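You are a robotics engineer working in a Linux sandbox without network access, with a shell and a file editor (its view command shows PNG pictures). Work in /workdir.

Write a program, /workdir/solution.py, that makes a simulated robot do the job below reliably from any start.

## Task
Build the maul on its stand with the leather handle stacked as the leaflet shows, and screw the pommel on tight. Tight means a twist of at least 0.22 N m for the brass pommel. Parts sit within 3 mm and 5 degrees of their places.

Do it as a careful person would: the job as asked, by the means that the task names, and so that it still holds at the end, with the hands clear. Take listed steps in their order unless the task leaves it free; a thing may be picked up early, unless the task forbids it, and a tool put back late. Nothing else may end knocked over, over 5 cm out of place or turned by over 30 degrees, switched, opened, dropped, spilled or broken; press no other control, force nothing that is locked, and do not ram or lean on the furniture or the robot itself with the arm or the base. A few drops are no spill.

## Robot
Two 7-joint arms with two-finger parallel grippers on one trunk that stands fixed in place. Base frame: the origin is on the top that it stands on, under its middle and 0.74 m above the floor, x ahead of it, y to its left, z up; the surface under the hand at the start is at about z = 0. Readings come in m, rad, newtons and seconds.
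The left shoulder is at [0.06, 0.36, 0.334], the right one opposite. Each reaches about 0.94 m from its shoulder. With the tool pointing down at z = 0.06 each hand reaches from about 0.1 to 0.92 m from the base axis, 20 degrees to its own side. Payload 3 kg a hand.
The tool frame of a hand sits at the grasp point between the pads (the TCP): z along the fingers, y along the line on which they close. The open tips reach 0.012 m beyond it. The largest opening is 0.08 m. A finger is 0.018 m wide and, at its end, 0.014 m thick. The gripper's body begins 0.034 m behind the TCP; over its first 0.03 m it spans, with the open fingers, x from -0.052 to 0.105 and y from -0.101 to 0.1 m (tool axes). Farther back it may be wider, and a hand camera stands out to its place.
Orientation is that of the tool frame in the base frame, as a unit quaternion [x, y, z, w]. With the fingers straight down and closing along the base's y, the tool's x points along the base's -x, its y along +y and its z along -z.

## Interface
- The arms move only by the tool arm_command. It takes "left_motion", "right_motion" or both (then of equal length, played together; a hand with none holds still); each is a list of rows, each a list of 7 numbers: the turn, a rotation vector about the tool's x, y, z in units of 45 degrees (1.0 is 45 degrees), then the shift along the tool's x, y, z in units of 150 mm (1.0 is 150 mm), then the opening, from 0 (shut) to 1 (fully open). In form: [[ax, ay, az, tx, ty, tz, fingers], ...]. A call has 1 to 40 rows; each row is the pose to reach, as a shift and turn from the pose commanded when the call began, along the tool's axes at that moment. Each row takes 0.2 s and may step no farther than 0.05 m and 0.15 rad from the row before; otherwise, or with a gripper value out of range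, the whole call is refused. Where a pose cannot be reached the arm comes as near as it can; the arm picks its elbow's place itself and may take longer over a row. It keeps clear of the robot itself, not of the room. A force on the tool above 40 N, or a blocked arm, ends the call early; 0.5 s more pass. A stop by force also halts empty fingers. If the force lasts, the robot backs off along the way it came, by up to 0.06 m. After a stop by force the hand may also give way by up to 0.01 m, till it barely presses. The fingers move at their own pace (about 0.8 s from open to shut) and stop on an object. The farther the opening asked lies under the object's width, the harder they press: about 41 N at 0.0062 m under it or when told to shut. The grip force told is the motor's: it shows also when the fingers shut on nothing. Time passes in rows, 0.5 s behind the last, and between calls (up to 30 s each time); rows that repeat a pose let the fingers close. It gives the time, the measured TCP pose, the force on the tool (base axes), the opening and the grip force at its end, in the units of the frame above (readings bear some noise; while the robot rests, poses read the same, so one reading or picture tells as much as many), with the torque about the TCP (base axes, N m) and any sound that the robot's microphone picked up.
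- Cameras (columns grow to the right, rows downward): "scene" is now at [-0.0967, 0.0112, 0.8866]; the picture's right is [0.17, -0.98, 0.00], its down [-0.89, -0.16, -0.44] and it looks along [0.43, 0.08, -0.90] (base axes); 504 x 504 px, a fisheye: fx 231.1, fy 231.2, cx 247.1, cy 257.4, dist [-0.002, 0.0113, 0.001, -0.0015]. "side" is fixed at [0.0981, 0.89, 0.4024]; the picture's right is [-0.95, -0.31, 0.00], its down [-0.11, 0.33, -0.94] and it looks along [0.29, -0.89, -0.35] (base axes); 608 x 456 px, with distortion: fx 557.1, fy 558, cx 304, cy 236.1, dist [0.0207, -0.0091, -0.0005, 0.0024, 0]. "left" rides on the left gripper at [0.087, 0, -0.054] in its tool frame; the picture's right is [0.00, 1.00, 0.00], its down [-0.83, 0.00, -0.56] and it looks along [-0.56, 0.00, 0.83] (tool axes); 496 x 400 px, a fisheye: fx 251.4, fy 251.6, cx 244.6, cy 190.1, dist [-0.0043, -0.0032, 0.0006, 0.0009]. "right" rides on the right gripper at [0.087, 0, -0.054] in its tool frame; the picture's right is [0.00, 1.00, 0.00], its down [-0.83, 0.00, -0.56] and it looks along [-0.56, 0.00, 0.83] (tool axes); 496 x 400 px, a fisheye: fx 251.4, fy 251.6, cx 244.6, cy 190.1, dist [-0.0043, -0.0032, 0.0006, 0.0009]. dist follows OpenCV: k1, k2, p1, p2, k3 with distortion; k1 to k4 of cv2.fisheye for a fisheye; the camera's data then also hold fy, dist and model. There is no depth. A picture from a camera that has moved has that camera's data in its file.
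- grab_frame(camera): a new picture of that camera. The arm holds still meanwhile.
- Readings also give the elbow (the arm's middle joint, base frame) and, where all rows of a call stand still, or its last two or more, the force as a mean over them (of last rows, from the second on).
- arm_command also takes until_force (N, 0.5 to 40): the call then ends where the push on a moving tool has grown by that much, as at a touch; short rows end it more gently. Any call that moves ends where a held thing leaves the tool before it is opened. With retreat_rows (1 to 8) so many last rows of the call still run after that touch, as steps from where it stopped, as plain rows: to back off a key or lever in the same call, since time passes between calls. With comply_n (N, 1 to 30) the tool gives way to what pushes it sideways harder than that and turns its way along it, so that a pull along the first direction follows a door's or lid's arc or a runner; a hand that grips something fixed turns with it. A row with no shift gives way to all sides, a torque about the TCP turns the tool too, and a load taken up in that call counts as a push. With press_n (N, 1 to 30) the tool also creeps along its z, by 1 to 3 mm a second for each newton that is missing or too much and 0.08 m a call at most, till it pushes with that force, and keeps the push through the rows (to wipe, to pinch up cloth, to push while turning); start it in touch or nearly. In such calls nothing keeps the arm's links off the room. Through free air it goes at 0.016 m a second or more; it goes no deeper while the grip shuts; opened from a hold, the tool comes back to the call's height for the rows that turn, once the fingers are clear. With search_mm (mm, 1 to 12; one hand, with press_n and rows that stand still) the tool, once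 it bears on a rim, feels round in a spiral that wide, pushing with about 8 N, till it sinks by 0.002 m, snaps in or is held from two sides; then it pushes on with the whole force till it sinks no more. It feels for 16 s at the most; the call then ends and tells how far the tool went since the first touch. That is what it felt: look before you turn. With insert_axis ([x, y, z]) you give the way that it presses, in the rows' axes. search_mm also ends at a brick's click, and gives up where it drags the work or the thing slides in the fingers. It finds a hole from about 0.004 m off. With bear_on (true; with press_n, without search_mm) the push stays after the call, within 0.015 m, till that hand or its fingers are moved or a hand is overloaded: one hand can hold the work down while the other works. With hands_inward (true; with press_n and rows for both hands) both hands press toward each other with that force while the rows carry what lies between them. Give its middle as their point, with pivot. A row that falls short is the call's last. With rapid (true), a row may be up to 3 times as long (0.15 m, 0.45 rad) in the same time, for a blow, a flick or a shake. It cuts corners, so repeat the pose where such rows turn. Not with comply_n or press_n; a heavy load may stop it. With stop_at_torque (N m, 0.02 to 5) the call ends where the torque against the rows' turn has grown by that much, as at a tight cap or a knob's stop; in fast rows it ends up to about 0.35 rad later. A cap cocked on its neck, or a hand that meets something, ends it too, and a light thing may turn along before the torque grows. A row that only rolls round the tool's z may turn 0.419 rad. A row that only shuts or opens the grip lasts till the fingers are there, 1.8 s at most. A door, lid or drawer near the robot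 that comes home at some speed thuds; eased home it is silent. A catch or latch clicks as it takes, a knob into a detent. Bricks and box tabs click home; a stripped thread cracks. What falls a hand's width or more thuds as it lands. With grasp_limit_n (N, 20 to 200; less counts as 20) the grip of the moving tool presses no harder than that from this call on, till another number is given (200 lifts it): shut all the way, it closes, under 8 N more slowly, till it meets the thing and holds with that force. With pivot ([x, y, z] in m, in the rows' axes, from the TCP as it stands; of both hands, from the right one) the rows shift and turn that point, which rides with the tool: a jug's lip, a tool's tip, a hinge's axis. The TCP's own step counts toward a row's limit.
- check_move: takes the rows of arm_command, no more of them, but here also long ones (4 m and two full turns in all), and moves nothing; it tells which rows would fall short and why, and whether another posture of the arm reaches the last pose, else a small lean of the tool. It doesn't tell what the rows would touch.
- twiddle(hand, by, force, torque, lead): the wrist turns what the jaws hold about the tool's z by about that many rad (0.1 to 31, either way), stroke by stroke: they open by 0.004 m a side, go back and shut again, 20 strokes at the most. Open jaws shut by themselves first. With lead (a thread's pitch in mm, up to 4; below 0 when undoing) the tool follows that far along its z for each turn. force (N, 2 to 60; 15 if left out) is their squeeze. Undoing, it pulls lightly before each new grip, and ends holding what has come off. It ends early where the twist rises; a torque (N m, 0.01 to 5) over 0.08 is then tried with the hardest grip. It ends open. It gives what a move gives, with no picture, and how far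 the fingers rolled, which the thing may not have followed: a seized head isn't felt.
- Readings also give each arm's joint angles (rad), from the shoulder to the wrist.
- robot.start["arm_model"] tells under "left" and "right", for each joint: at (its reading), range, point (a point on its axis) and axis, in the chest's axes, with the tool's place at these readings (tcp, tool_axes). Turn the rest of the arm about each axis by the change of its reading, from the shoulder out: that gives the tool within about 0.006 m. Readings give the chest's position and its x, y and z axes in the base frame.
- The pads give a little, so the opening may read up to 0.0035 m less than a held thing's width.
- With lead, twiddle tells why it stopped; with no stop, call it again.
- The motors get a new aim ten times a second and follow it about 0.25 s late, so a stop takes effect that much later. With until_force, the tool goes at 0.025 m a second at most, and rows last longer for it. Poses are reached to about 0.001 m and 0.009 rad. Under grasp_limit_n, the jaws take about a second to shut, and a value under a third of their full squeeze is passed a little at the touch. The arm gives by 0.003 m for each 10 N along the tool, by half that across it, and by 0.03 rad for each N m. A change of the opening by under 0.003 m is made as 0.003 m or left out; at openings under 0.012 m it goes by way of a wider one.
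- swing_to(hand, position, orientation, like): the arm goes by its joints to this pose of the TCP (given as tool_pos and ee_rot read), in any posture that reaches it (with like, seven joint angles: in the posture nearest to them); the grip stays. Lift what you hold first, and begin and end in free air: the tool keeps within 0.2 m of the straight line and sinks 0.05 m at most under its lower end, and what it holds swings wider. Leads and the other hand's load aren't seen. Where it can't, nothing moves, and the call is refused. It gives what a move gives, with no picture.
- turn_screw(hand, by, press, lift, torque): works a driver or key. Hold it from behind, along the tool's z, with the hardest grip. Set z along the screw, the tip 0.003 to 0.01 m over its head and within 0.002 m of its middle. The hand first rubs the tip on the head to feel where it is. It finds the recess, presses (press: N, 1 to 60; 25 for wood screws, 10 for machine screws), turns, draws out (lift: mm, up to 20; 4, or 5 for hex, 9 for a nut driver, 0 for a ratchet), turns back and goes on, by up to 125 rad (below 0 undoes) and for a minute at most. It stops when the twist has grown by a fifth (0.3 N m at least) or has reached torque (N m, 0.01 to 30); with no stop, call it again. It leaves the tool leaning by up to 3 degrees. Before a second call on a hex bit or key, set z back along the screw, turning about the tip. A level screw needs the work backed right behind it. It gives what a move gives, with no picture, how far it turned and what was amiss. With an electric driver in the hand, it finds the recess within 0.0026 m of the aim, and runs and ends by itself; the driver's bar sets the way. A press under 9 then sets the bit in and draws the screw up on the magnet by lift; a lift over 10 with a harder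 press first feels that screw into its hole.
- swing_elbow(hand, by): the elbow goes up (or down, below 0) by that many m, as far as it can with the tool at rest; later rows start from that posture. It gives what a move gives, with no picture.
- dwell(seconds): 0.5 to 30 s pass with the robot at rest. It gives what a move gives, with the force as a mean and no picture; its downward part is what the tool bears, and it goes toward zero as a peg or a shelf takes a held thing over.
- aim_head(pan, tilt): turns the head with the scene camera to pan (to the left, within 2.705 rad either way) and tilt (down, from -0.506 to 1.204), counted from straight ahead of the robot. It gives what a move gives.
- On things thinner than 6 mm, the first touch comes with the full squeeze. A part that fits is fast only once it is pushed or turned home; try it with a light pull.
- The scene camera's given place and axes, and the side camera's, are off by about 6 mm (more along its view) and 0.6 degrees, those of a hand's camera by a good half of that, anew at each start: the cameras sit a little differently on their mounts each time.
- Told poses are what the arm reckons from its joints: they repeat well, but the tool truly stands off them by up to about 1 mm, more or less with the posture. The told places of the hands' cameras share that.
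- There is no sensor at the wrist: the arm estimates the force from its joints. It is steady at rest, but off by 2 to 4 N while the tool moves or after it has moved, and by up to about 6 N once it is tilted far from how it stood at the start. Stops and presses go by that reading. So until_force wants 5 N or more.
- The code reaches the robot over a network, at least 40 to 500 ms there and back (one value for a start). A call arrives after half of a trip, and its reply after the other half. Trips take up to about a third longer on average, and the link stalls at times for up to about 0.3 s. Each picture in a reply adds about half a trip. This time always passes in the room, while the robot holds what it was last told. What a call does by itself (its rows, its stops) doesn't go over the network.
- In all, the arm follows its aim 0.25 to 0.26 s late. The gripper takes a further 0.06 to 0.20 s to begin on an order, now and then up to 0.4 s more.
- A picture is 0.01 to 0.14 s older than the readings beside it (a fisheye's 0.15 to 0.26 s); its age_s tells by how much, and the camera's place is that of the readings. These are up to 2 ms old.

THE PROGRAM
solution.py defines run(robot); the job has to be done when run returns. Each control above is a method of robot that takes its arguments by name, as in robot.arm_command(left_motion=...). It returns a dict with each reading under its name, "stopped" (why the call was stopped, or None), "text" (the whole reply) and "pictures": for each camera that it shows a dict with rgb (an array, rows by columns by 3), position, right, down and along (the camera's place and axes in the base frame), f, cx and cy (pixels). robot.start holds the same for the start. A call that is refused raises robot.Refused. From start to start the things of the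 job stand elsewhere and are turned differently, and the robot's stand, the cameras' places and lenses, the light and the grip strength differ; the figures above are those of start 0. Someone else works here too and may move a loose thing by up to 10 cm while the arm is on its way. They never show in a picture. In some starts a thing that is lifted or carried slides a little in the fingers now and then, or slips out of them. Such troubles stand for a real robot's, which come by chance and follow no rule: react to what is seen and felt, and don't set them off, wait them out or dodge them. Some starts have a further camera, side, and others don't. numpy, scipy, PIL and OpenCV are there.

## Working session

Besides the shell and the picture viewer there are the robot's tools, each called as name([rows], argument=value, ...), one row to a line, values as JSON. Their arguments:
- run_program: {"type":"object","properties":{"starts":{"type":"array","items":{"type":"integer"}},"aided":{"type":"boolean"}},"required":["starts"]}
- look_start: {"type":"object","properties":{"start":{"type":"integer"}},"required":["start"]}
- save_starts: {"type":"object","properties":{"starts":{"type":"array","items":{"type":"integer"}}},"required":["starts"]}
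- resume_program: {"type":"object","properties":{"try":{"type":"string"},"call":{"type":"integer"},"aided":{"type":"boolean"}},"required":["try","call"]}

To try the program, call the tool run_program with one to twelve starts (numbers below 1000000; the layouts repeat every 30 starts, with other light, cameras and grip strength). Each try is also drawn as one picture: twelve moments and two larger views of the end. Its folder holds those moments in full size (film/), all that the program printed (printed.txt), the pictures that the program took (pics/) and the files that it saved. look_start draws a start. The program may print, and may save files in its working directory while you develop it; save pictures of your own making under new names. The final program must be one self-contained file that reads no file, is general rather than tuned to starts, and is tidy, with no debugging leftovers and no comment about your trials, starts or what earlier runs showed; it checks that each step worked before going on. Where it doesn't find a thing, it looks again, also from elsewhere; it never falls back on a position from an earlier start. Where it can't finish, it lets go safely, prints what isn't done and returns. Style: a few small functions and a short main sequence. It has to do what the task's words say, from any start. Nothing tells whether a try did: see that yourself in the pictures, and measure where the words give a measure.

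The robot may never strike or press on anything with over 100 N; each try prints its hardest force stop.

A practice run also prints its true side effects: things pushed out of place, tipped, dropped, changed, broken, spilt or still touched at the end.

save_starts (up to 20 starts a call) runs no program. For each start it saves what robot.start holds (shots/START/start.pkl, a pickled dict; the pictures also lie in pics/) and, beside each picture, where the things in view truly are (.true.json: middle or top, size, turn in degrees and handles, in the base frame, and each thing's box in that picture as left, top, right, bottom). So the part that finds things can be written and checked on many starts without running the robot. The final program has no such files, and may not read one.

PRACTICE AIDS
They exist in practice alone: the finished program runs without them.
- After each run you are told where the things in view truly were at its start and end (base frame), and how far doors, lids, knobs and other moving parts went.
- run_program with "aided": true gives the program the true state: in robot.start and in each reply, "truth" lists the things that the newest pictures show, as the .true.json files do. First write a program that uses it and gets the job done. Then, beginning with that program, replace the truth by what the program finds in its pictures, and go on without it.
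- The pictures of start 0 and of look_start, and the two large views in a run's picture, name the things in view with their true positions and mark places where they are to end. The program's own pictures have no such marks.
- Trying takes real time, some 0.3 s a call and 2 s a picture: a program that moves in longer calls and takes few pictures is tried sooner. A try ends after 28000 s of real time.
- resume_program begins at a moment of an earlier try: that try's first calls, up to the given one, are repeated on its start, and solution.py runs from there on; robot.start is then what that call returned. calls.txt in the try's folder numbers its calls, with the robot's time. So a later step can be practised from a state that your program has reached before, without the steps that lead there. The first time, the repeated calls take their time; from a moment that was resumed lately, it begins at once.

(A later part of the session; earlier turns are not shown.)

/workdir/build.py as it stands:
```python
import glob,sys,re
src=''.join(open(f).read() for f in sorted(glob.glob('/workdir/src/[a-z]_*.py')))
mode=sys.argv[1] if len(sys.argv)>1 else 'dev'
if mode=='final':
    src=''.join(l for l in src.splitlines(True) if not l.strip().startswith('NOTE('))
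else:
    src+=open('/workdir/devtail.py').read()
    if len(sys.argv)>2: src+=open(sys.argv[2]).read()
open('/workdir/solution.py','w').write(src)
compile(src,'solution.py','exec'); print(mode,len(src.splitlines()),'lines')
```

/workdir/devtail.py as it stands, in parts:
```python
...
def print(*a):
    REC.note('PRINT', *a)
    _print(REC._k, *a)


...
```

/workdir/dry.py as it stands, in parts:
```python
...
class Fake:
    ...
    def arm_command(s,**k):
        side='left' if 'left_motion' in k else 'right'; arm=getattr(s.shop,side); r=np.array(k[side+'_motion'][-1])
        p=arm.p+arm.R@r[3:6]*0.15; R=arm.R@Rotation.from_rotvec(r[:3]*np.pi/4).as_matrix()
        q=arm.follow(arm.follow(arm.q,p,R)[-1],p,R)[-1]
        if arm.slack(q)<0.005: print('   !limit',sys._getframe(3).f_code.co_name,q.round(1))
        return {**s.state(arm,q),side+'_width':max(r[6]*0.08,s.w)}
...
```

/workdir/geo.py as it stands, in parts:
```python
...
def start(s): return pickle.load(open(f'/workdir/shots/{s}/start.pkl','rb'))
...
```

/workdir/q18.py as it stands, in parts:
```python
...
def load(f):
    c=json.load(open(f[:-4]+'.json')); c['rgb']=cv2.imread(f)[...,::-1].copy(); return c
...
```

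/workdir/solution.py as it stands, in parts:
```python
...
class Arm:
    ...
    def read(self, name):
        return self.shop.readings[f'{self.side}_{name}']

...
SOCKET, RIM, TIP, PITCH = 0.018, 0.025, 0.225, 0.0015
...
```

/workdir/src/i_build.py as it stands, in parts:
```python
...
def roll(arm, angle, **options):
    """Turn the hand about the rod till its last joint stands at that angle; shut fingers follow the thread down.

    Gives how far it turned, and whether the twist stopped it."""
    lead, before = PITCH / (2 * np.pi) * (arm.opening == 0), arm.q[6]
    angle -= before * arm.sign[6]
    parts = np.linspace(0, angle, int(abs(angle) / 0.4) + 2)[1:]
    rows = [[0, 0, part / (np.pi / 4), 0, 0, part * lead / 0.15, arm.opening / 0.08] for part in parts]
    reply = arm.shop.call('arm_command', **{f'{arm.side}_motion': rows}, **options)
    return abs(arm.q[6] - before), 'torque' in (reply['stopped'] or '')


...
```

View /workdir/v350.png

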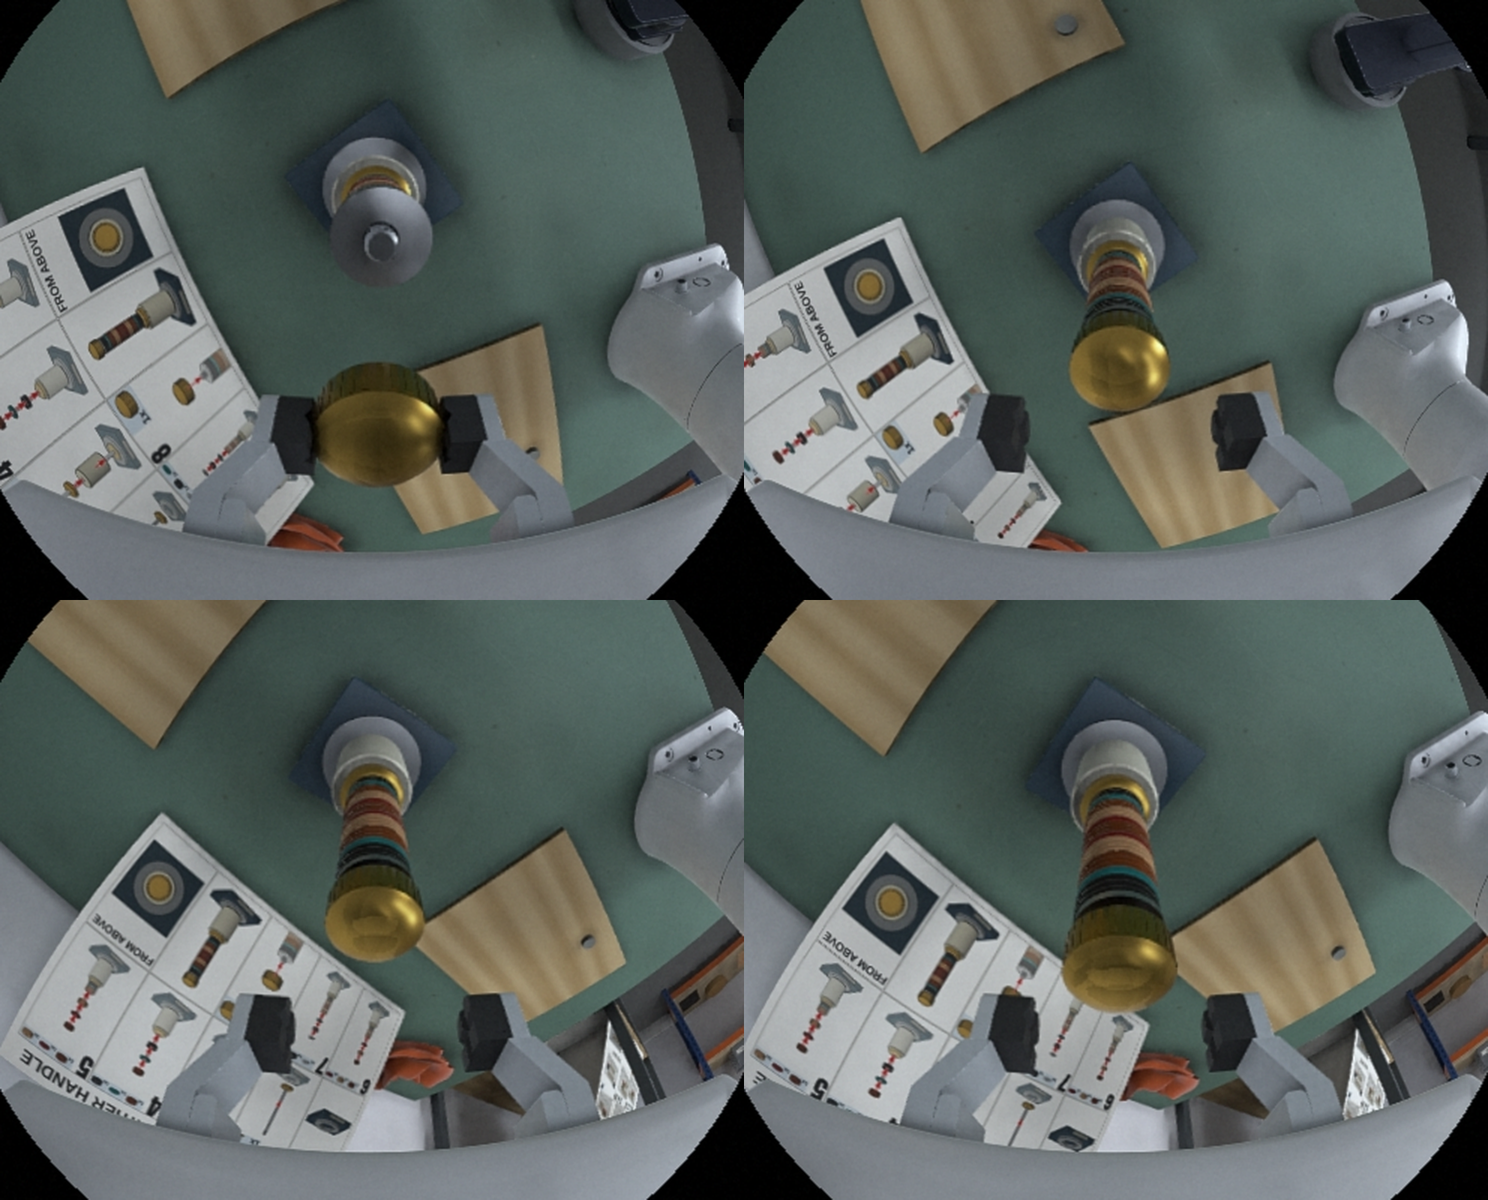

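```bash
cd /workdir && grep -n "PITCH\s*[,=]\|TWIST" src/*.py | head; python -c "
import pickle
s=pickle.load(open('shots/0/start.pkl','rb'))
for k in ('left','right'): print(k,s['arm_model'][k]['axis'][0], s['arm_model'][k]['range'])
"; sed -n 1,60p src/g_shop.py
cat > probe6.py <<'EOF'
import numpy as np

def show(tag, r):
    print(tag, 'stopped', r.get('stopped'))
    print('   ', {k: r[k] for k in r if k.startswith('right_')})
    print('   ', [l for l in r.get('text', '').splitlines() if not l.startswith(('left_', 'right_', 'chest', 'head'))][:12])

def run(robot):
    st = {'r': robot.start, 'opening': 0.05}
    show('start', robot.start)
    sign = SIGN
    def call(tag, rows, **o):
        st['r'] = robot.arm_command(right_motion=rows, **o)
        show(tag, st['r'])
    def roll(angle, **o):
        lead = 0.0015 / (2 * np.pi) * (st['opening'] == 0)
        angle -= st['r']['right_joint angles'][6] * sign
        parts = np.linspace(0, angle, int(abs(angle) / 0.4) + 2)[1:]
        call('roll %.2f' % angle, [[0, 0, p / (np.pi / 4), 0, 0, p * lead / 0.15, st['opening'] / 0.08] for p in parts], **o)
    def grip(w):
        st['opening'] = w
        call('grip %.3f' % w, [[0.0] * 6 + [w / 0.08]])
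    def look():
        robot.grab_frame(camera='right')
        robot.grab_frame(camera='scene')
    for _ in range(2):
        roll(-2.2); look()
        grip(0.0); look()
        roll(2.2, stop_at_torque=0.37); look()
        grip(0.046); look()
EOF
```

```text
src/g_shop.py:7:SOCKET, RIM, TIP, PITCH = 0.018, 0.025, 0.225, 0.0015
src/g_shop.py:8:TWIST = 0.22 + 0.15  # what is asked for, and the most that the wrist's reading may be off
src/i_build.py:152:        turned, stopped = roll(arm, 2.2, stop_at_torque=TWIST)
left [0.0, 0.0, -1.0] [[-2.86234, 2.86234], [-1.72788, 1.72788], [-2.86234, 2.86234], [0.10472, 3.03687], [-2.86234, 2.86234], [-0.57596, 3.12414], [-3.64774, 2.07694]]
right [0.0, 0.0, 1.0] [[-2.86234, 2.86234], [-1.72788, 1.72788], [-2.86234, 2.86234], [0.10472, 3.03687], [-2.86234, 2.86234], [-0.57596, 3.12414], [-3.64774, 2.07694]]


# ---------------------------------------------------------------- the bench and what is on it

LEAFLET = ['rod', 'head', 'bolster', 'black disc', 'turquoise spacer', 'tan disc', 'natural disc', 'red spacer', 'tan disc',
           'red spacer', 'natural disc', 'tan disc', 'turquoise spacer', 'black disc', 'washer', 'pommel']
SOCKET, RIM, TIP, PITCH = 0.018, 0.025, 0.225, 0.0015
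TWIST = 0.22 + 0.15  # what is asked for, and the most that the wrist's reading may be off


class Shop:
    """The robot, and what it knows of the bench."""

    def __init__(self, robot):
        self.robot, self.readings = robot, dict(robot.start)
        self.room = find_room(robot)
        self.arms = self.left, self.right = Arm(self, 'left'), Arm(self, 'right')
        self.maul, self.level, self.built, self.screwed = Thing('stand', np.zeros(3)), SOCKET, [], 0.0
        self.loose, self.surveyed, self.heights, self.bare, self.attempt = [], False, None, None, 0

    def call(self, name, **arguments):
        try:
            reply = getattr(self.robot, name)(**arguments)
        except self.robot.Refused as refusal:
            raise Blocked(str(refusal)) from None
        self.readings.update(reply)
        for arm in self.arms:
            if arm.held and arm.read('width') < 0.6 * arm.held.width:
                kind, arm.held = arm.held.kind, None
                raise Trouble(f'the {kind} slipped out of the fingers')
        return reply

    def posts(self, but=None):
        """Upright cylinders that hold all things on the bench."""
        x, y, _ = self.maul.p
        maul = [(x, y, 0.06, RIM), (x, y, 0.028, self.level), (x, y, 0.006, TIP if self.built else RIM)]
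        if not self.surveyed:
            return np.array([(0.35, 0.0, 1.0, TIP)])
        return np.concatenate([thing.posts() for thing in self.loose if thing is not but] + [maul] * (but is not self.maul) + [np.zeros((0, 4))])

    def cells(self, points):
        """Where points lie in the maps of the bench."""
        cells = ((points[..., :2] - self.room.grid(0.0)[0, 0, :2]) / CELL).round().astype(int).clip(0, np.subtract(self.heights.shape, 1))
        return cells[..., 0], cells[..., 1]

    def ground(self, points):
        return self.heights[self.cells(points)]

    def lacks(self, kind):
        """Whether fewer parts of that kind are known to lie about than the maul still needs."""
        return sum(thing.kind == kind for thing in self.loose) < LEAFLET[len(self.built):].count(kind)

    def add(self, kind):
        """Note that a part has come to rest on the maul; rings of one width count as one cylinder."""
        prisms = [(radius, self.level + low, self.level + high, sides) for radius, low, high, sides in KINDS[kind][1]]
        below = self.maul.extra
        if below and below[-2][0] == prisms[0][0]:
            below, prisms[0] = below[:-2], (*below[-2][:2], *prisms[0][2:])
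        self.maul = replace(self.maul, extra=(*below, *prisms))
        self.level = prisms[0 if kind == 'rod' else -1][2]
```

```bash
cd /workdir && sed -i 's/sign = SIGN/sign = 1.0/' probe6.py && cp probe6.py solution.py; grep -n "stroke" runs/036_start185/log.txt | head -12; n=$(grep -n "stroke" runs/036_start185/log.txt | head -1 | cut -d: -f1); sed -n "$((n-8)),$((n+14))p" runs/036_start185/log.txt | cut -c1-330
```

```text
492:   NOTE 385 stroke 4.091 False 28.4 [0.353 0.066 0.234]
497:   NOTE 389 stroke 4.018 False 29.2 [0.353 0.067 0.234]
502:   NOTE 393 stroke 4.037 False 28.8 [0.352 0.066 0.233]
507:   NOTE 397 stroke 4.034 False 28.9 [0.352 0.067 0.232]
512:   NOTE 401 stroke 2.684 True 28.9 [0.353 0.067 0.231]
517:   NOTE 405 stroke 0.251 True 28.7 [0.354 0.067 0.231]
522:   NOTE 409 stroke 0.288 True 28.7 [0.354 0.067 0.232]
379 PIC left look<grip_pommel<tighten<persist<persist
380 t=764.8 real 1084 arm_command left move<reach<grip_pommel<tighten<persist<persist [0.3529, 0.0656, 0.2597] w 0.0502 F [0.0, -0.3, -0.6] q    
381 PIC left look<grip_pommel<tighten<persist<persist
   NOTE 381 pommel [pommel p[0.3527 0.0673 0.2215] tilt0.3 sc0.52]
382 t=768.1 real 1087 arm_command left move<reach<grip_pommel<tighten<persist<persist [0.3526, 0.0666, 0.2352] w 0.0502 F [0.9, 0.3, 0.3] q   {'until_force': 8} 
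383 t=770.6 real 1089 arm_command left roll<tighten<persist<persist [0.3526, 0.0672, 0.2355] w 0.0502 F [-0.1, -1.8, -0.9] q    
384 t=772.7 real 1098 arm_command left grip<tighten<persist<persist [0.3527, 0.0671, 0.2354] w 0.0355 F [0.2, -1.1, -0.4] q    
385 t=776.1 real 1131 arm_command left roll<tighten<persist<persist [0.3529, 0.0664, 0.2343] w 0.0355 F [0.8, -2.4, -1.7] q   {'stop_at_torque': 0.37} 
   NOTE 385 stroke 4.091 False 28.4 [0.353 0.066 0.234]
386 t=777.6 real 1142 arm_command left grip<tighten<persist<persist [0.3525, 0.0672, 0.2343] w 0.0454 F [-0.6, -0.7, -1.8] q    
387 t=780.8 real 1144 arm_command left roll<tighten<persist<persist [0.3532, 0.067, 0.2345] w 0.0454 F [0.7, 0.1, -0.9] q    
388 t=782.8 real 1152 arm_command left grip<tighten<persist<persist [0.3529, 0.0672, 0.2343] w 0.0355 F [0.6, 0.2, -0.1] q    
389 t=786.0 real 1177 arm_command left roll<tighten<persist<persist [0.3527, 0.0666, 0.2335] w 0.0355 F [-0.3, -1.9, -0.5] q   {'stop_at_torque': 0.37} 
   NOTE 389 stroke 4.018 False 29.2 [0.353 0.067 0.234]
390 t=787.5 real 1185 arm_command left grip<tighten<persist<persist [0.3528, 0.0667, 0.2334] w 0.0464 F [0.6, 1.0, -0.7] q    
391 t=790.7 real 1188 arm_command left roll<tighten<persist<persist [0.3526, 0.0671, 0.2337] w 0.0464 F [-0.6, -0.4, -1.9] q    
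392 t=792.7 real 1198 arm_command left grip<tighten<persist<persist [0.353, 0.0671, 0.2338] w 0.0355 F [0.2, -0.2, -1.5] q    
393 t=796.0 real 1224 arm_command left roll<tighten<persist<persist [0.3521, 0.0664, 0.2328] w 0.0355 F [-0.7, -1.0, -1.5] q   {'stop_at_torque': 0.37} 
   NOTE 393 stroke 4.037 False 28.8 [0.352 0.066 0.233]
394 t=797.4 real 1236 arm_command left grip<tighten<persist<persist [0.3527, 0.0671, 0.2326] w 0.0464 F [0.3, 1.0, 0.7] q    
395 t=800.6 real 1239 arm_command left roll<tighten<persist<persist [0.353, 0.0673, 0.2324] w 0.0464 F [-0.3, 0.0, 2.1] q    
396 t=802.5 real 1248 arm_command left grip<tighten<persist<persist [0.3526, 0.0668, 0.2324] w 0.0352 F [0.1, 0.8, 2.7] q    
397 t=807.3 real 1285 arm_command left roll<tighten<persist<persist [0.3521, 0.0671, 0.2316] w 0.0352 F [-0.4, -0.8, 0.0] q   {'stop_at_torque': 0.37} 
```

resume_program(try="044_start350", call=408, aided=true)

```text
start 350: the program ran to its end; ended at 723 s after 24 calls; force stops 1, the hardest at 40 N; side effects: none; picture: runs/045_start350/film.png
truly, at the start (base frame, m): maul stand middle [0.306, 0.077, 0.013], turned -79.0 degrees; maul rod middle [0.356, 0.382, 0.113], turned 166.0 degrees; maul head middle [0.377, 0.527, 0.044], turned 1.0 degrees; brass bolster middle [0.442, 0.389, 0.012], turned -128.0 degrees; black leather disc middle [0.167, -0.152, 0.006], turned 84.0 degrees; turquoise leather spacer middle [0.256, 0.446, 0.02], turned -93.0 degrees; tan leather disc middle [0.274, -0.37, 0.015], turned -120.0 degrees; natural leather disc middle [0.443, 0.48, 0.013], turned -179.0 degrees; red leather spacer middle [0.26, -0.13, 0.02], turned -90.0 degrees; tan leather disc middle [0.409, 0.289, 0.015], turned 159.0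 degrees; red leather spacer middle [0.33, -0.34, 0.02], turned -90.0 degrees; natural leather disc middle [0.382, -0.308, 0.015], turned -78.0 degrees; tan leather disc middle [0.113, -0.234, 0.006], turned 65.0 degrees; turquoise leather spacer middle [0.33, -0.27, 0.02], turned -90.0 degrees; black leather disc middle [0.265, 0.504, 0.015], turned 141.0 degrees; steel washer middle [0.26, -0.2, 0.019], turned -90.0 degrees
truly, at the end (base frame, m): maul stand middle [0.306, 0.077, 0.013], turned -79.0 degrees; maul rod middle [0.31, -0.058, 0.035], turned -79.0 degrees; maul head middle [0.317, -0.002, 0.042], turned 154.0 degrees; brass bolster middle [0.312, -0.045, 0.036], turned 177.0 degrees; black leather disc middle [0.311, -0.056, 0.035], turned -6.0 degrees; turquoise leather spacer middle [0.301, -0.139, 0.025], turned 175.0 degrees; tan leather disc middle [0.309, -0.073, 0.033], turned 169.0 degrees; natural leather disc middle [0.303, -0.119, 0.028], turned -173.0 degrees; red leather spacer middle [0.306, -0.093, 0.031], turned 173.0 degrees; tan leather disc middle [0.305, -0.102, 0.03], turned -169.0 degrees; red leather spacer middle [0.304, -0.11, 0.029], turned 164.0 degrees; natural leather disc middle [0.307, -0.085, 0.032], turned 45.0 degrees; tan leather disc middle [0.302, -0.13, 0.026], turned 7.0 degrees; turquoise leather spacer middle [0.31, -0.065, 0.034], turned 167.0 degrees; black leather disc middle [0.3, -0.147, 0.026], turned -164.0 degrees; steel washer middle [0.227, -0.285, 0.011], turned 68.0 degrees
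-0.291, 0.001, -0.001], 'right_contact_force': [-1.3, 0.7, 0.5], 'right_mean force': [-1.15, 0.79, -0.03], 'right_ft_torque': [-0.04, -0.1, -0.13], 'right_width': 0.0456, 'right_grasp_force': 0.1, 'right_joint angles': [-0.468, -0.22, 1.513, 2.332, 0.293, 0.843, -1.703], 'right_elbow': [0.0401, -0.2581, 0.6431]}
    ['time: 711.3', "right joints allow a turn about the tool's z of: [3.142, -2.094]", 'heard: thud', 'stops so far: 1, the hardest at 40 N']
roll -0.50 stopped None
    {'right_tool_pos': [0.3066, 0.0789, 0.2407], 'right_ee_rot': [0.999, -0.044, 0.002, -0.001], 'right_contact_force': [-0.8, 1.4, 1.6], 'right_ft_torque': [-0.12, 0.02, -0.16], 'right_width': 0.0456, 'right_grasp_force': 0.0, 'right_joint angles': [-0.422, -0.115, 1.475, 2.335, 0.155, 0.819, -2.107], 'right_elbow': [0.068, -0.273, 0.6491]}
    ['time: 713.3', "right joints allow a turn about the tool's z of: [3.665, -1.571]", 'stops so far: 1, the hardest at 40 N']
grip 0.000 stopped None
    {'right_tool_pos': [0.3065, 0.0788, 0.2406], 'right_ee_rot': [0.999, -0.048, 0.002, -0.001], 'right_contact_force': [-0.9, 1.3, 1.6], 'right_mean force': [-0.85, 1.42, 1.58], 'right_ft_torque': [-0.09, 0.02, -0.15], 'right_width': 0.0, 'right_grasp_force': 21.4, 'right_joint angles': [-0.424, -0.115, 1.477, 2.337, 0.155, 0.819, -2.101], 'right_elbow': [0.068, -0.273, 0.6491]}
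    ['time: 716.0', "right joints allow a turn about the tool's z of: [3.665, -1.571]", 'stops so far: 1, the hardest at 40 N']
roll 4.30 stopped None
    {'right_tool_pos': [0.3061, 0.0788, 0.2401], 'right_ee_rot': [0.588, 0.809, 0.005, 0.002], 'right_contact_force': [0.2, 0.6, 0.8], 'right_ft_torque': [0.11, -0.21, 0.04], 'right_width': 0.0, 'right_grasp_force': 20.8, 'right_joint angles': [-0.572, -0.927, 1.48, 2.264, 1.004, 1.227, 1.632], 'right_elbow': [-0.1039, -0.156, 0.5299]}
    ['time: 719.8', "right joints allow a turn about the tool's z of: [0.0, -5.934]", 'stops so far: 1, the hardest at 40 N']
grip 0.046 stopped None
    {'right_tool_pos': [0.3061, 0.0787, 0.24], 'right_ee_rot': [0.585, 0.811, 0.004, 0.002], 'right_contact_force': [0.1, 0.5, 0.6], 'right_mean force': [0.09, 0.5, 0.52], 'right_ft_torque': [0.0, -0.21, 0.04], 'right_width': 0.0462, 'right_grasp_force': 0.0, 'right_joint angles': [-0.572, -0.925, 1.48, 2.264, 1.002, 1.227, 1.621], 'right_elbow': [-0.1039, -0.1572, 0.53]}
    ['time: 722.1', "right joints allow a turn about the tool's z of: [0.0, -5.934]", 'stops so far: 1, the hardest at 40 N']
```

```bash
cd /workdir && cp final_043.py solution.py
```

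```text
(no output)
```

```bash
cd /workdir; cut -c1-620 runs/045_start350/printed.txt | head -24; ls runs/045_start350/pics | tail -40
```

```text
start stopped None
    {'right_tool_pos': [0.3062, 0.0765, 0.2334], 'right_ee_rot': [-0.383, 0.924, 0.002, 0.0], 'right_contact_force': [-0.8, 2.3, 1.0], 'right_ft_torque': [-0.19, -0.19, -0.16], 'right_width': 0.0496, 'right_grasp_force': 0.1, 'right_joint angles': [0.679, -0.005, 0.377, 2.353, 0.007, 0.792, 0.265], 'right_elbow': [0.099, -0.2889, 0.6497]}
    ['time: 700.0', "right joints allow a turn about the tool's z of: [1.745, -3.84]"]
roll -2.47 stopped None
    {'right_tool_pos': [0.306, 0.0767, 0.2332], 'right_ee_rot': [0.998, 0.057, 0.0, 0.001], 'right_contact_force': [0.5, -0.6, 1.3], 'right_ft_torque': [0.17, 0.09, -0.16], 'right_width': 0.0496, 'right_grasp_force': 0.1, 'right_joint angles': [0.667, -0.003, 0.391, 2.349, 0.0, 0.798, -2.197], 'right_elbow': [0.1, -0.2891, 0.6501]}
    ['time: 702.1', "right joints allow a turn about the tool's z of: [4.189, -1.396]"]
grip 0.000 stopped None
    {'right_tool_pos': [0.3058, 0.0768, 0.2331], 'right_ee_rot': [0.999, 0.053, 0.0, 0.002], 'right_contact_force': [0.5, -0.2, 1.7], 'right_mean force': [0.51, -0.23, 1.66], 'right_ft_torque': [0.27, 0.01, -0.22], 'right_width': 0.0357, 'right_grasp_force': 26.8, 'right_joint angles': [0.668, -0.002, 0.391, 2.349, -0.002, 0.798, -2.189], 'right_elbow': [0.1, -0.2891, 0.6501]}
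    ['time: 705.0', "right joints allow a turn about the tool's z of: [4.189, -1.396]"]
roll 4.39 stopped stopped in row 4 (right hand): the force on the tool passed its limit at 40 N (the readings are from after the stop); the commanded pose is now the measured one
    {'right_tool_pos': [0.306, 0.0786, 0.2399], 'right_ee_rot': [0.956, -0.293, 0.001, 0.0], 'right_contact_force': [-1.0, 0.7, -0.2], 'right_ft_torque': [0.04, -0.07, -0.19], 'right_width': 0.0357, 'right_grasp_force': 26.9, 'right_joint angles': [-0.471, -0.22, 1.517, 2.332, 0.295, 0.841, -1.702], 'right_elbow': [0.0401, -0.2572, 0.643]}
    ['time: 708.9', "right joints allow a turn about the tool's z of: [3.142, -2.094]", 'heard: thud', 'stops so far: 1, the hardest at 40 N', 'stopped in row 4 (right hand): the force on the tool passed its limit at 40 N (the readings are from after the stop); the commanded pose is now the measured one']
grip 0.046 stopped None
    {'right_tool_pos': [0.306, 0.0783, 0.2408], 'right_ee_rot': [0.957, -0.291, 0.001, -0.001], 'right_contact_force': [-1.3, 0.7, 0.5], 'right_mean force': [-1.15, 0.79, -0.03], 'right_ft_torque': [-0.04, -0.1, -0.13], 'right_width': 0.0456, 'right_grasp_force': 0.1, 'right_joint angles': [-0.468, -0.22, 1.513, 2.332, 0.293, 0.843, -1.703], 'right_elbow': [0.0401, -0.2581, 0.6431]}
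    ['time: 711.3', "right joints allow a turn about the tool's z of: [3.142, -2.094]", 'heard: thud', 'stops so far: 1, the hardest at 40 N']
roll -0.50 stopped None
    {'right_tool_pos': [0.3066, 0.0789, 0.2407], 'right_ee_rot': [0.999, -0.044, 0.002, -0.001], 'right_contact_force': [-0.8, 1.4, 1.6], 'right_ft_torque': [-0.12, 0.02, -0.16], 'right_width': 0.0456, 'right_grasp_force': 0.0, 'right_joint angles': [-0.422, -0.115, 1.475, 2.335, 0.155, 0.819, -2.107], 'right_elbow': [0.068, -0.273, 0.6491]}
    ['time: 713.3', "right joints allow a turn about the tool's z of: [3.665, -1.571]", 'stops so far: 1, the hardest at 40 N']
grip 0.000 stopped None
    {'right_tool_pos': [0.3065, 0.0788, 0.2406], 'right_ee_rot': [0.999, -0.048, 0.002, -0.001], 'right_contact_force': [-0.9, 1.3, 1.6], 'right_mean force': [-0.85, 1.42, 1.58], 'right_ft_torque': [-0.09, 0.02, -0.15], 'right_width': 0.0, 'right_grasp_force': 21.4, 'right_joint angles': [-0.424, -0.115, 1.477, 2.337, 0.155, 0.819, -2.101], 'right_elbow': [0.068, -0.273, 0.6491]}
    ['time: 716.0', "right joints allow a turn about the tool's z of: [3.665, -1.571]", 'stops so far: 1, the hardest at 40 N']
roll 4.30 stopped None
    {'right_tool_pos': [0.3061, 0.0788, 0.2401], 'right_ee_rot': [0.588, 0.809, 0.005, 0.002], 'right_contact_force': [0.2, 0.6, 0.8], 'right_ft_torque': [0.11, -0.21, 0.04], 'right_width': 0.0, 'right_grasp_force': 20.8, 'right_joint angles': [-0.572, -0.927, 1.48, 2.264, 1.004, 1.227, 1.632], 'right_elbow': [-0.1039, -0.156, 0.5299]}
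    ['time: 719.8', "right joints allow a turn about the tool's z of: [0.0, -5.934]", 'stops so far: 1, the hardest at 40 N']
455_right.json
455_right.png
456_scene.json
456_scene.png
458_right.json
458_right.png
459_scene.json
459_scene.png
461_right.json
461_right.png
462_scene.json
462_scene.png
464_right.json
464_right.png
465_scene.json
465_scene.png
467_right.json
467_right.png
468_scene.json
468_scene.png
470_right.json
470_right.png
471_scene.json
471_scene.png
473_right.json
473_right.png
474_scene.json
474_scene.png
476_right.json
476_right.png
477_scene.json
477_scene.png
```

```bash
cd /workdir && cat > probe7.py <<'EOF'
import numpy as np

def run(robot):
    st = {'r': robot.start, 'opening': 0.05}
    middle = -0.7854
    def show(tag):
        r = st['r']
        print(tag, r['time'], r['right_tool_pos'], r['right_joint angles'], 'w', r['right_width'], 'F', r['right_contact_force'], (r.get('stopped') or '')[:70])
    show('start')
    def call(tag, rows, **o):
        st['r'] = robot.arm_command(right_motion=rows, **o)
        show(tag)
        return 'torque' in (st['r']['stopped'] or '')
    def roll(angle, **o):
        lead = 0.0015 / (2 * np.pi) * (st['opening'] == 0)
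        angle -= st['r']['right_joint angles'][6] - middle
        parts = np.linspace(0, angle, int(abs(angle) / 0.4) + 2)[1:]
        return call('roll %.2f' % angle, [[0, 0, p / (np.pi / 4), 0, 0, p * lead / 0.15, st['opening'] / 0.08] for p in parts], **o)
    def grip(w):
        st['opening'] = w
        call('grip %.3f' % w, [[0.0] * 6 + [w / 0.08]])
    for _ in range(3):
        roll(-2.2)
        grip(0.0)
        roll(2.2, stop_at_torque=0.37)
        grip(0.046)
EOF
cp probe7.py solution.py
```

```text
(no output)
```

resume_program(try="044_start350", call=408, aided=true)

```text
start 350: the program ran to its end; ended at 727 s after 12 calls; force stops 0; side effects: none; picture: runs/046_start350/film.png
truly, at the start (base frame, m): maul stand middle [0.306, 0.077, 0.013], turned -79.0 degrees; maul rod middle [0.356, 0.382, 0.113], turned 166.0 degrees; maul head middle [0.377, 0.527, 0.044], turned 1.0 degrees; brass bolster middle [0.442, 0.389, 0.012], turned -128.0 degrees; black leather disc middle [0.167, -0.152, 0.006], turned 84.0 degrees; turquoise leather spacer middle [0.256, 0.446, 0.02], turned -93.0 degrees; tan leather disc middle [0.274, -0.37, 0.015], turned -120.0 degrees; natural leather disc middle [0.443, 0.48, 0.013], turned -179.0 degrees; red leather spacer middle [0.26, -0.13, 0.02], turned -90.0 degrees; tan leather disc middle [0.409, 0.289, 0.015], turned 159.0 degrees; red leather spacer middle [0.33, -0.34, 0.02], turned -90.0 degrees; natural leather disc middle [0.382, -0.308, 0.015], turned -78.0 degrees; tan leather disc middle [0.113, -0.234, 0.006], turned 65.0 degrees; turquoise leather spacer middle [0.33, -0.27, 0.02], turned -90.0 degrees; black leather disc middle [0.265, 0.504, 0.015], turned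 141.0 degrees; steel washer middle [0.26, -0.2, 0.019], turned -90.0 degrees
truly, at the end (base frame, m): maul stand middle [0.306, 0.077, 0.013], turned -79.0 degrees; maul head middle [0.307, 0.077, 0.062], turned -65.0 degrees; brass bolster middle [0.306, 0.077, 0.103], turned -163.0 degrees; black leather disc middle [0.306, 0.077, 0.114], turned 27.0 degrees; turquoise leather spacer middle [0.307, 0.077, 0.197], turned -150.0 degrees; tan leather disc middle [0.307, 0.077, 0.131], turned -117.0 degrees; natural leather disc middle [0.306, 0.077, 0.177], turned 154.0 degrees; red leather spacer middle [0.307, 0.077, 0.151], turned -141.0 degrees; tan leather disc middle [0.307, 0.077, 0.16], turned 147.0 degrees; red leather spacer middle [0.306, 0.077, 0.168], turned -86.0 degrees; natural leather disc middle [0.307, 0.077, 0.143], turned -43.0 degrees; tan leather disc middle [0.307, 0.077, 0.189], turned -22.0 degrees; turquoise leather spacer middle [0.306, 0.076, 0.122], turned -107.0 degrees; black leather disc middle [0.307, 0.077, 0.206], turned 163.0 degrees; steel washer middle [0.307, 0.077, 0.213], turned -130.0 degrees; brass pommel middle [0.307, 0.077, 0.227], turned -177.0 degrees
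start 700.0 [0.3062, 0.0765, 0.2334] [0.679, -0.005, 0.377, 2.353, 0.007, 0.792, 0.265] w 0.0496 F [-0.8, 2.3, 1.0] 
roll -3.25 702.5 [0.3061, 0.0767, 0.2335] [0.663, -0.003, 0.394, 2.349, 0.002, 0.798, -2.988] w 0.0496 F [-0.4, 3.2, 0.8] 
grip 0.000 703.9 [0.3063, 0.0766, 0.2333] [0.663, -0.003, 0.394, 2.349, 0.002, 0.796, -2.981] w 0.0353 F [-0.1, 3.3, 0.9] 
roll 4.40 706.9 [0.3062, 0.0767, 0.2321] [0.634, -0.002, 0.424, 2.349, -0.002, 0.794, 1.426] w 0.0353 F [0.0, 1.4, 0.2] 
grip 0.046 708.0 [0.3062, 0.0767, 0.232] [0.634, -0.002, 0.424, 2.351, 0.0, 0.794, 1.424] w 0.0462 F [-0.6, 1.5, 0.2] 
roll -4.41 711.2 [0.3061, 0.0764, 0.232] [0.616, -0.003, 0.442, 2.354, 0.0, 0.789, -2.997] w 0.0462 F [0.1, 1.3, 0.8] 
grip 0.000 712.9 [0.3062, 0.0763, 0.232] [0.616, -0.003, 0.44, 2.353, 0.0, 0.789, -2.99] w 0.0357 F [0.3, 1.2, 0.8] 
roll 4.40 716.4 [0.3058, 0.0767, 0.2309] [0.599, -0.002, 0.459, 2.354, -0.002, 0.787, 1.421] w 0.0357 F [0.8, 0.4, 0.8] 
grip 0.046 717.6 [0.306, 0.0766, 0.2308] [0.599, 0.0, 0.459, 2.353, -0.002, 0.787, 1.415] w 0.0456 F [-0.4, 0.5, 0.7] 
roll -4.40 720.8 [0.306, 0.0766, 0.2313] [0.585, 0.0, 0.473, 2.353, 0.0, 0.791, -2.991] w 0.0456 F [0.5, 1.5, 0.5] 
grip 0.000 722.6 [0.3061, 0.0765, 0.2307] [0.585, 0.0, 0.473, 2.353, 0.0, 0.789, -2.986] w 0.0357 F [0.8, 0.9, 0.8] 
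roll 4.40 725.9 [0.3064, 0.0764, 0.2297] [0.579, 0.003, 0.478, 2.353, -0.003, 0.787, 1.421] w 0.0357 F [0.4, 1.8, -0.1] 
grip 0.046 727.0 [0.3062, 0.0765, 0.2296] [0.579, 0.003, 0.478, 2.353, -0.005, 0.785, 1.422] w 0.0456 F [-0.6, 1.9, -0.1]
```

```bash
cd /workdir && cp final_043.py solution.py; cat runs/046_start350/printed.txt
```

```text
start 700.0 [0.3062, 0.0765, 0.2334] [0.679, -0.005, 0.377, 2.353, 0.007, 0.792, 0.265] w 0.0496 F [-0.8, 2.3, 1.0] 
roll -3.25 702.5 [0.3061, 0.0767, 0.2335] [0.663, -0.003, 0.394, 2.349, 0.002, 0.798, -2.988] w 0.0496 F [-0.4, 3.2, 0.8] 
grip 0.000 703.9 [0.3063, 0.0766, 0.2333] [0.663, -0.003, 0.394, 2.349, 0.002, 0.796, -2.981] w 0.0353 F [-0.1, 3.3, 0.9] 
roll 4.40 706.9 [0.3062, 0.0767, 0.2321] [0.634, -0.002, 0.424, 2.349, -0.002, 0.794, 1.426] w 0.0353 F [0.0, 1.4, 0.2] 
grip 0.046 708.0 [0.3062, 0.0767, 0.232] [0.634, -0.002, 0.424, 2.351, 0.0, 0.794, 1.424] w 0.0462 F [-0.6, 1.5, 0.2] 
roll -4.41 711.2 [0.3061, 0.0764, 0.232] [0.616, -0.003, 0.442, 2.354, 0.0, 0.789, -2.997] w 0.0462 F [0.1, 1.3, 0.8] 
grip 0.000 712.9 [0.3062, 0.0763, 0.232] [0.616, -0.003, 0.44, 2.353, 0.0, 0.789, -2.99] w 0.0357 F [0.3, 1.2, 0.8] 
roll 4.40 716.4 [0.3058, 0.0767, 0.2309] [0.599, -0.002, 0.459, 2.354, -0.002, 0.787, 1.421] w 0.0357 F [0.8, 0.4, 0.8] 
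grip 0.046 717.6 [0.306, 0.0766, 0.2308] [0.599, 0.0, 0.459, 2.353, -0.002, 0.787, 1.415] w 0.0456 F [-0.4, 0.5, 0.7] 
roll -4.40 720.8 [0.306, 0.0766, 0.2313] [0.585, 0.0, 0.473, 2.353, 0.0, 0.791, -2.991] w 0.0456 F [0.5, 1.5, 0.5] 
grip 0.000 722.6 [0.3061, 0.0765, 0.2307] [0.585, 0.0, 0.473, 2.353, 0.0, 0.789, -2.986] w 0.0357 F [0.8, 0.9, 0.8] 
roll 4.40 725.9 [0.3064, 0.0764, 0.2297] [0.579, 0.003, 0.478, 2.353, -0.003, 0.787, 1.421] w 0.0357 F [0.4, 1.8, -0.1] 
grip 0.046 727.0 [0.3062, 0.0765, 0.2296] [0.579, 0.003, 0.478, 2.353, -0.005, 0.785, 1.422] w 0.0456 F [-0.6, 1.9, -0.1] 
```

```bash
cd /workdir && cat > e_tmp.py <<'EOF'
p='src/i_build.py'
s=open(p).read()
old='''    """Turn the hand about the rod till its last joint stands at that angle; shut fingers follow the thread down.

    Gives how far it turned, and whether the twist stopped it."""
    lead, before = PITCH / (2 * np.pi) * (arm.opening == 0), arm.q[6]
    angle -= before * arm.sign[6]
'''
new='''    """Turn the hand about the rod by its last joint alone, to that angle from the middle of the joint's range.

    Shut fingers follow the thread down. Gives how far it turned, and whether the twist stopped it."""
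    lead, before = PITCH / (2 * np.pi) * (arm.opening == 0), arm.q[6]
    angle -= (before - arm.limits[:, 6].mean()) * arm.sign[6]
'''
assert s.count(old)==1
open(p,'w').write(s.replace(old,new))
EOF
python e_tmp.py && python build.py final && diff final_043.py solution.py; cp solution.py final_047.py; rm -rf src_bak_047; cp -r src src_bak_047; grep -n "\[6\]\|, 6\]" solution.py | cut -c1-170; python -c "
import pickle
for s in range(30):
    m=pickle.load(open(f'shots/{s}/start.pkl','rb'))['arm_model']
    print(s, m['left']['range'][6], m['right']['range'][6], end=' | ') if s%6==0 else None
"; python -m py_compile solution.py && echo ok
```

```text
final 1384 lines
1308c1308
<     """Turn the hand about the rod till its last joint stands at that angle; shut fingers follow the thread down.
---
>     """Turn the hand about the rod by its last joint alone, to that angle from the middle of the joint's range.
1310c1310
<     Gives how far it turned, and whether the twist stopped it."""
---
>     Shut fingers follow the thread down. Gives how far it turned, and whether the twist stopped it."""
1312c1312
<     angle -= before * arm.sign[6]
---
>     angle -= (before - arm.limits[:, 6].mean()) * arm.sign[6]
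252:        u7 = np.linspace(*self.limits[:, 6], 48) * self.sign[6]
1311:    lead, before = PITCH / (2 * np.pi) * (arm.opening == 0), arm.q[6]
1312:    angle -= (before - arm.limits[:, 6].mean()) * arm.sign[6]
1316:    return abs(arm.q[6] - before), 'torque' in (reply['stopped'] or '')
0 [-3.64774, 2.07694] [-3.64774, 2.07694] | 6 [-3.64774, 2.07694] [-3.64774, 2.07694] | 12 [-3.64774, 2.07694] [-3.64774, 2.07694] | 18 [-3.64774, 2.07694] [-3.64774, 2.07694] | 24 [-3.64774, 2.07694] [-3.64774, 2.07694] | ok
```

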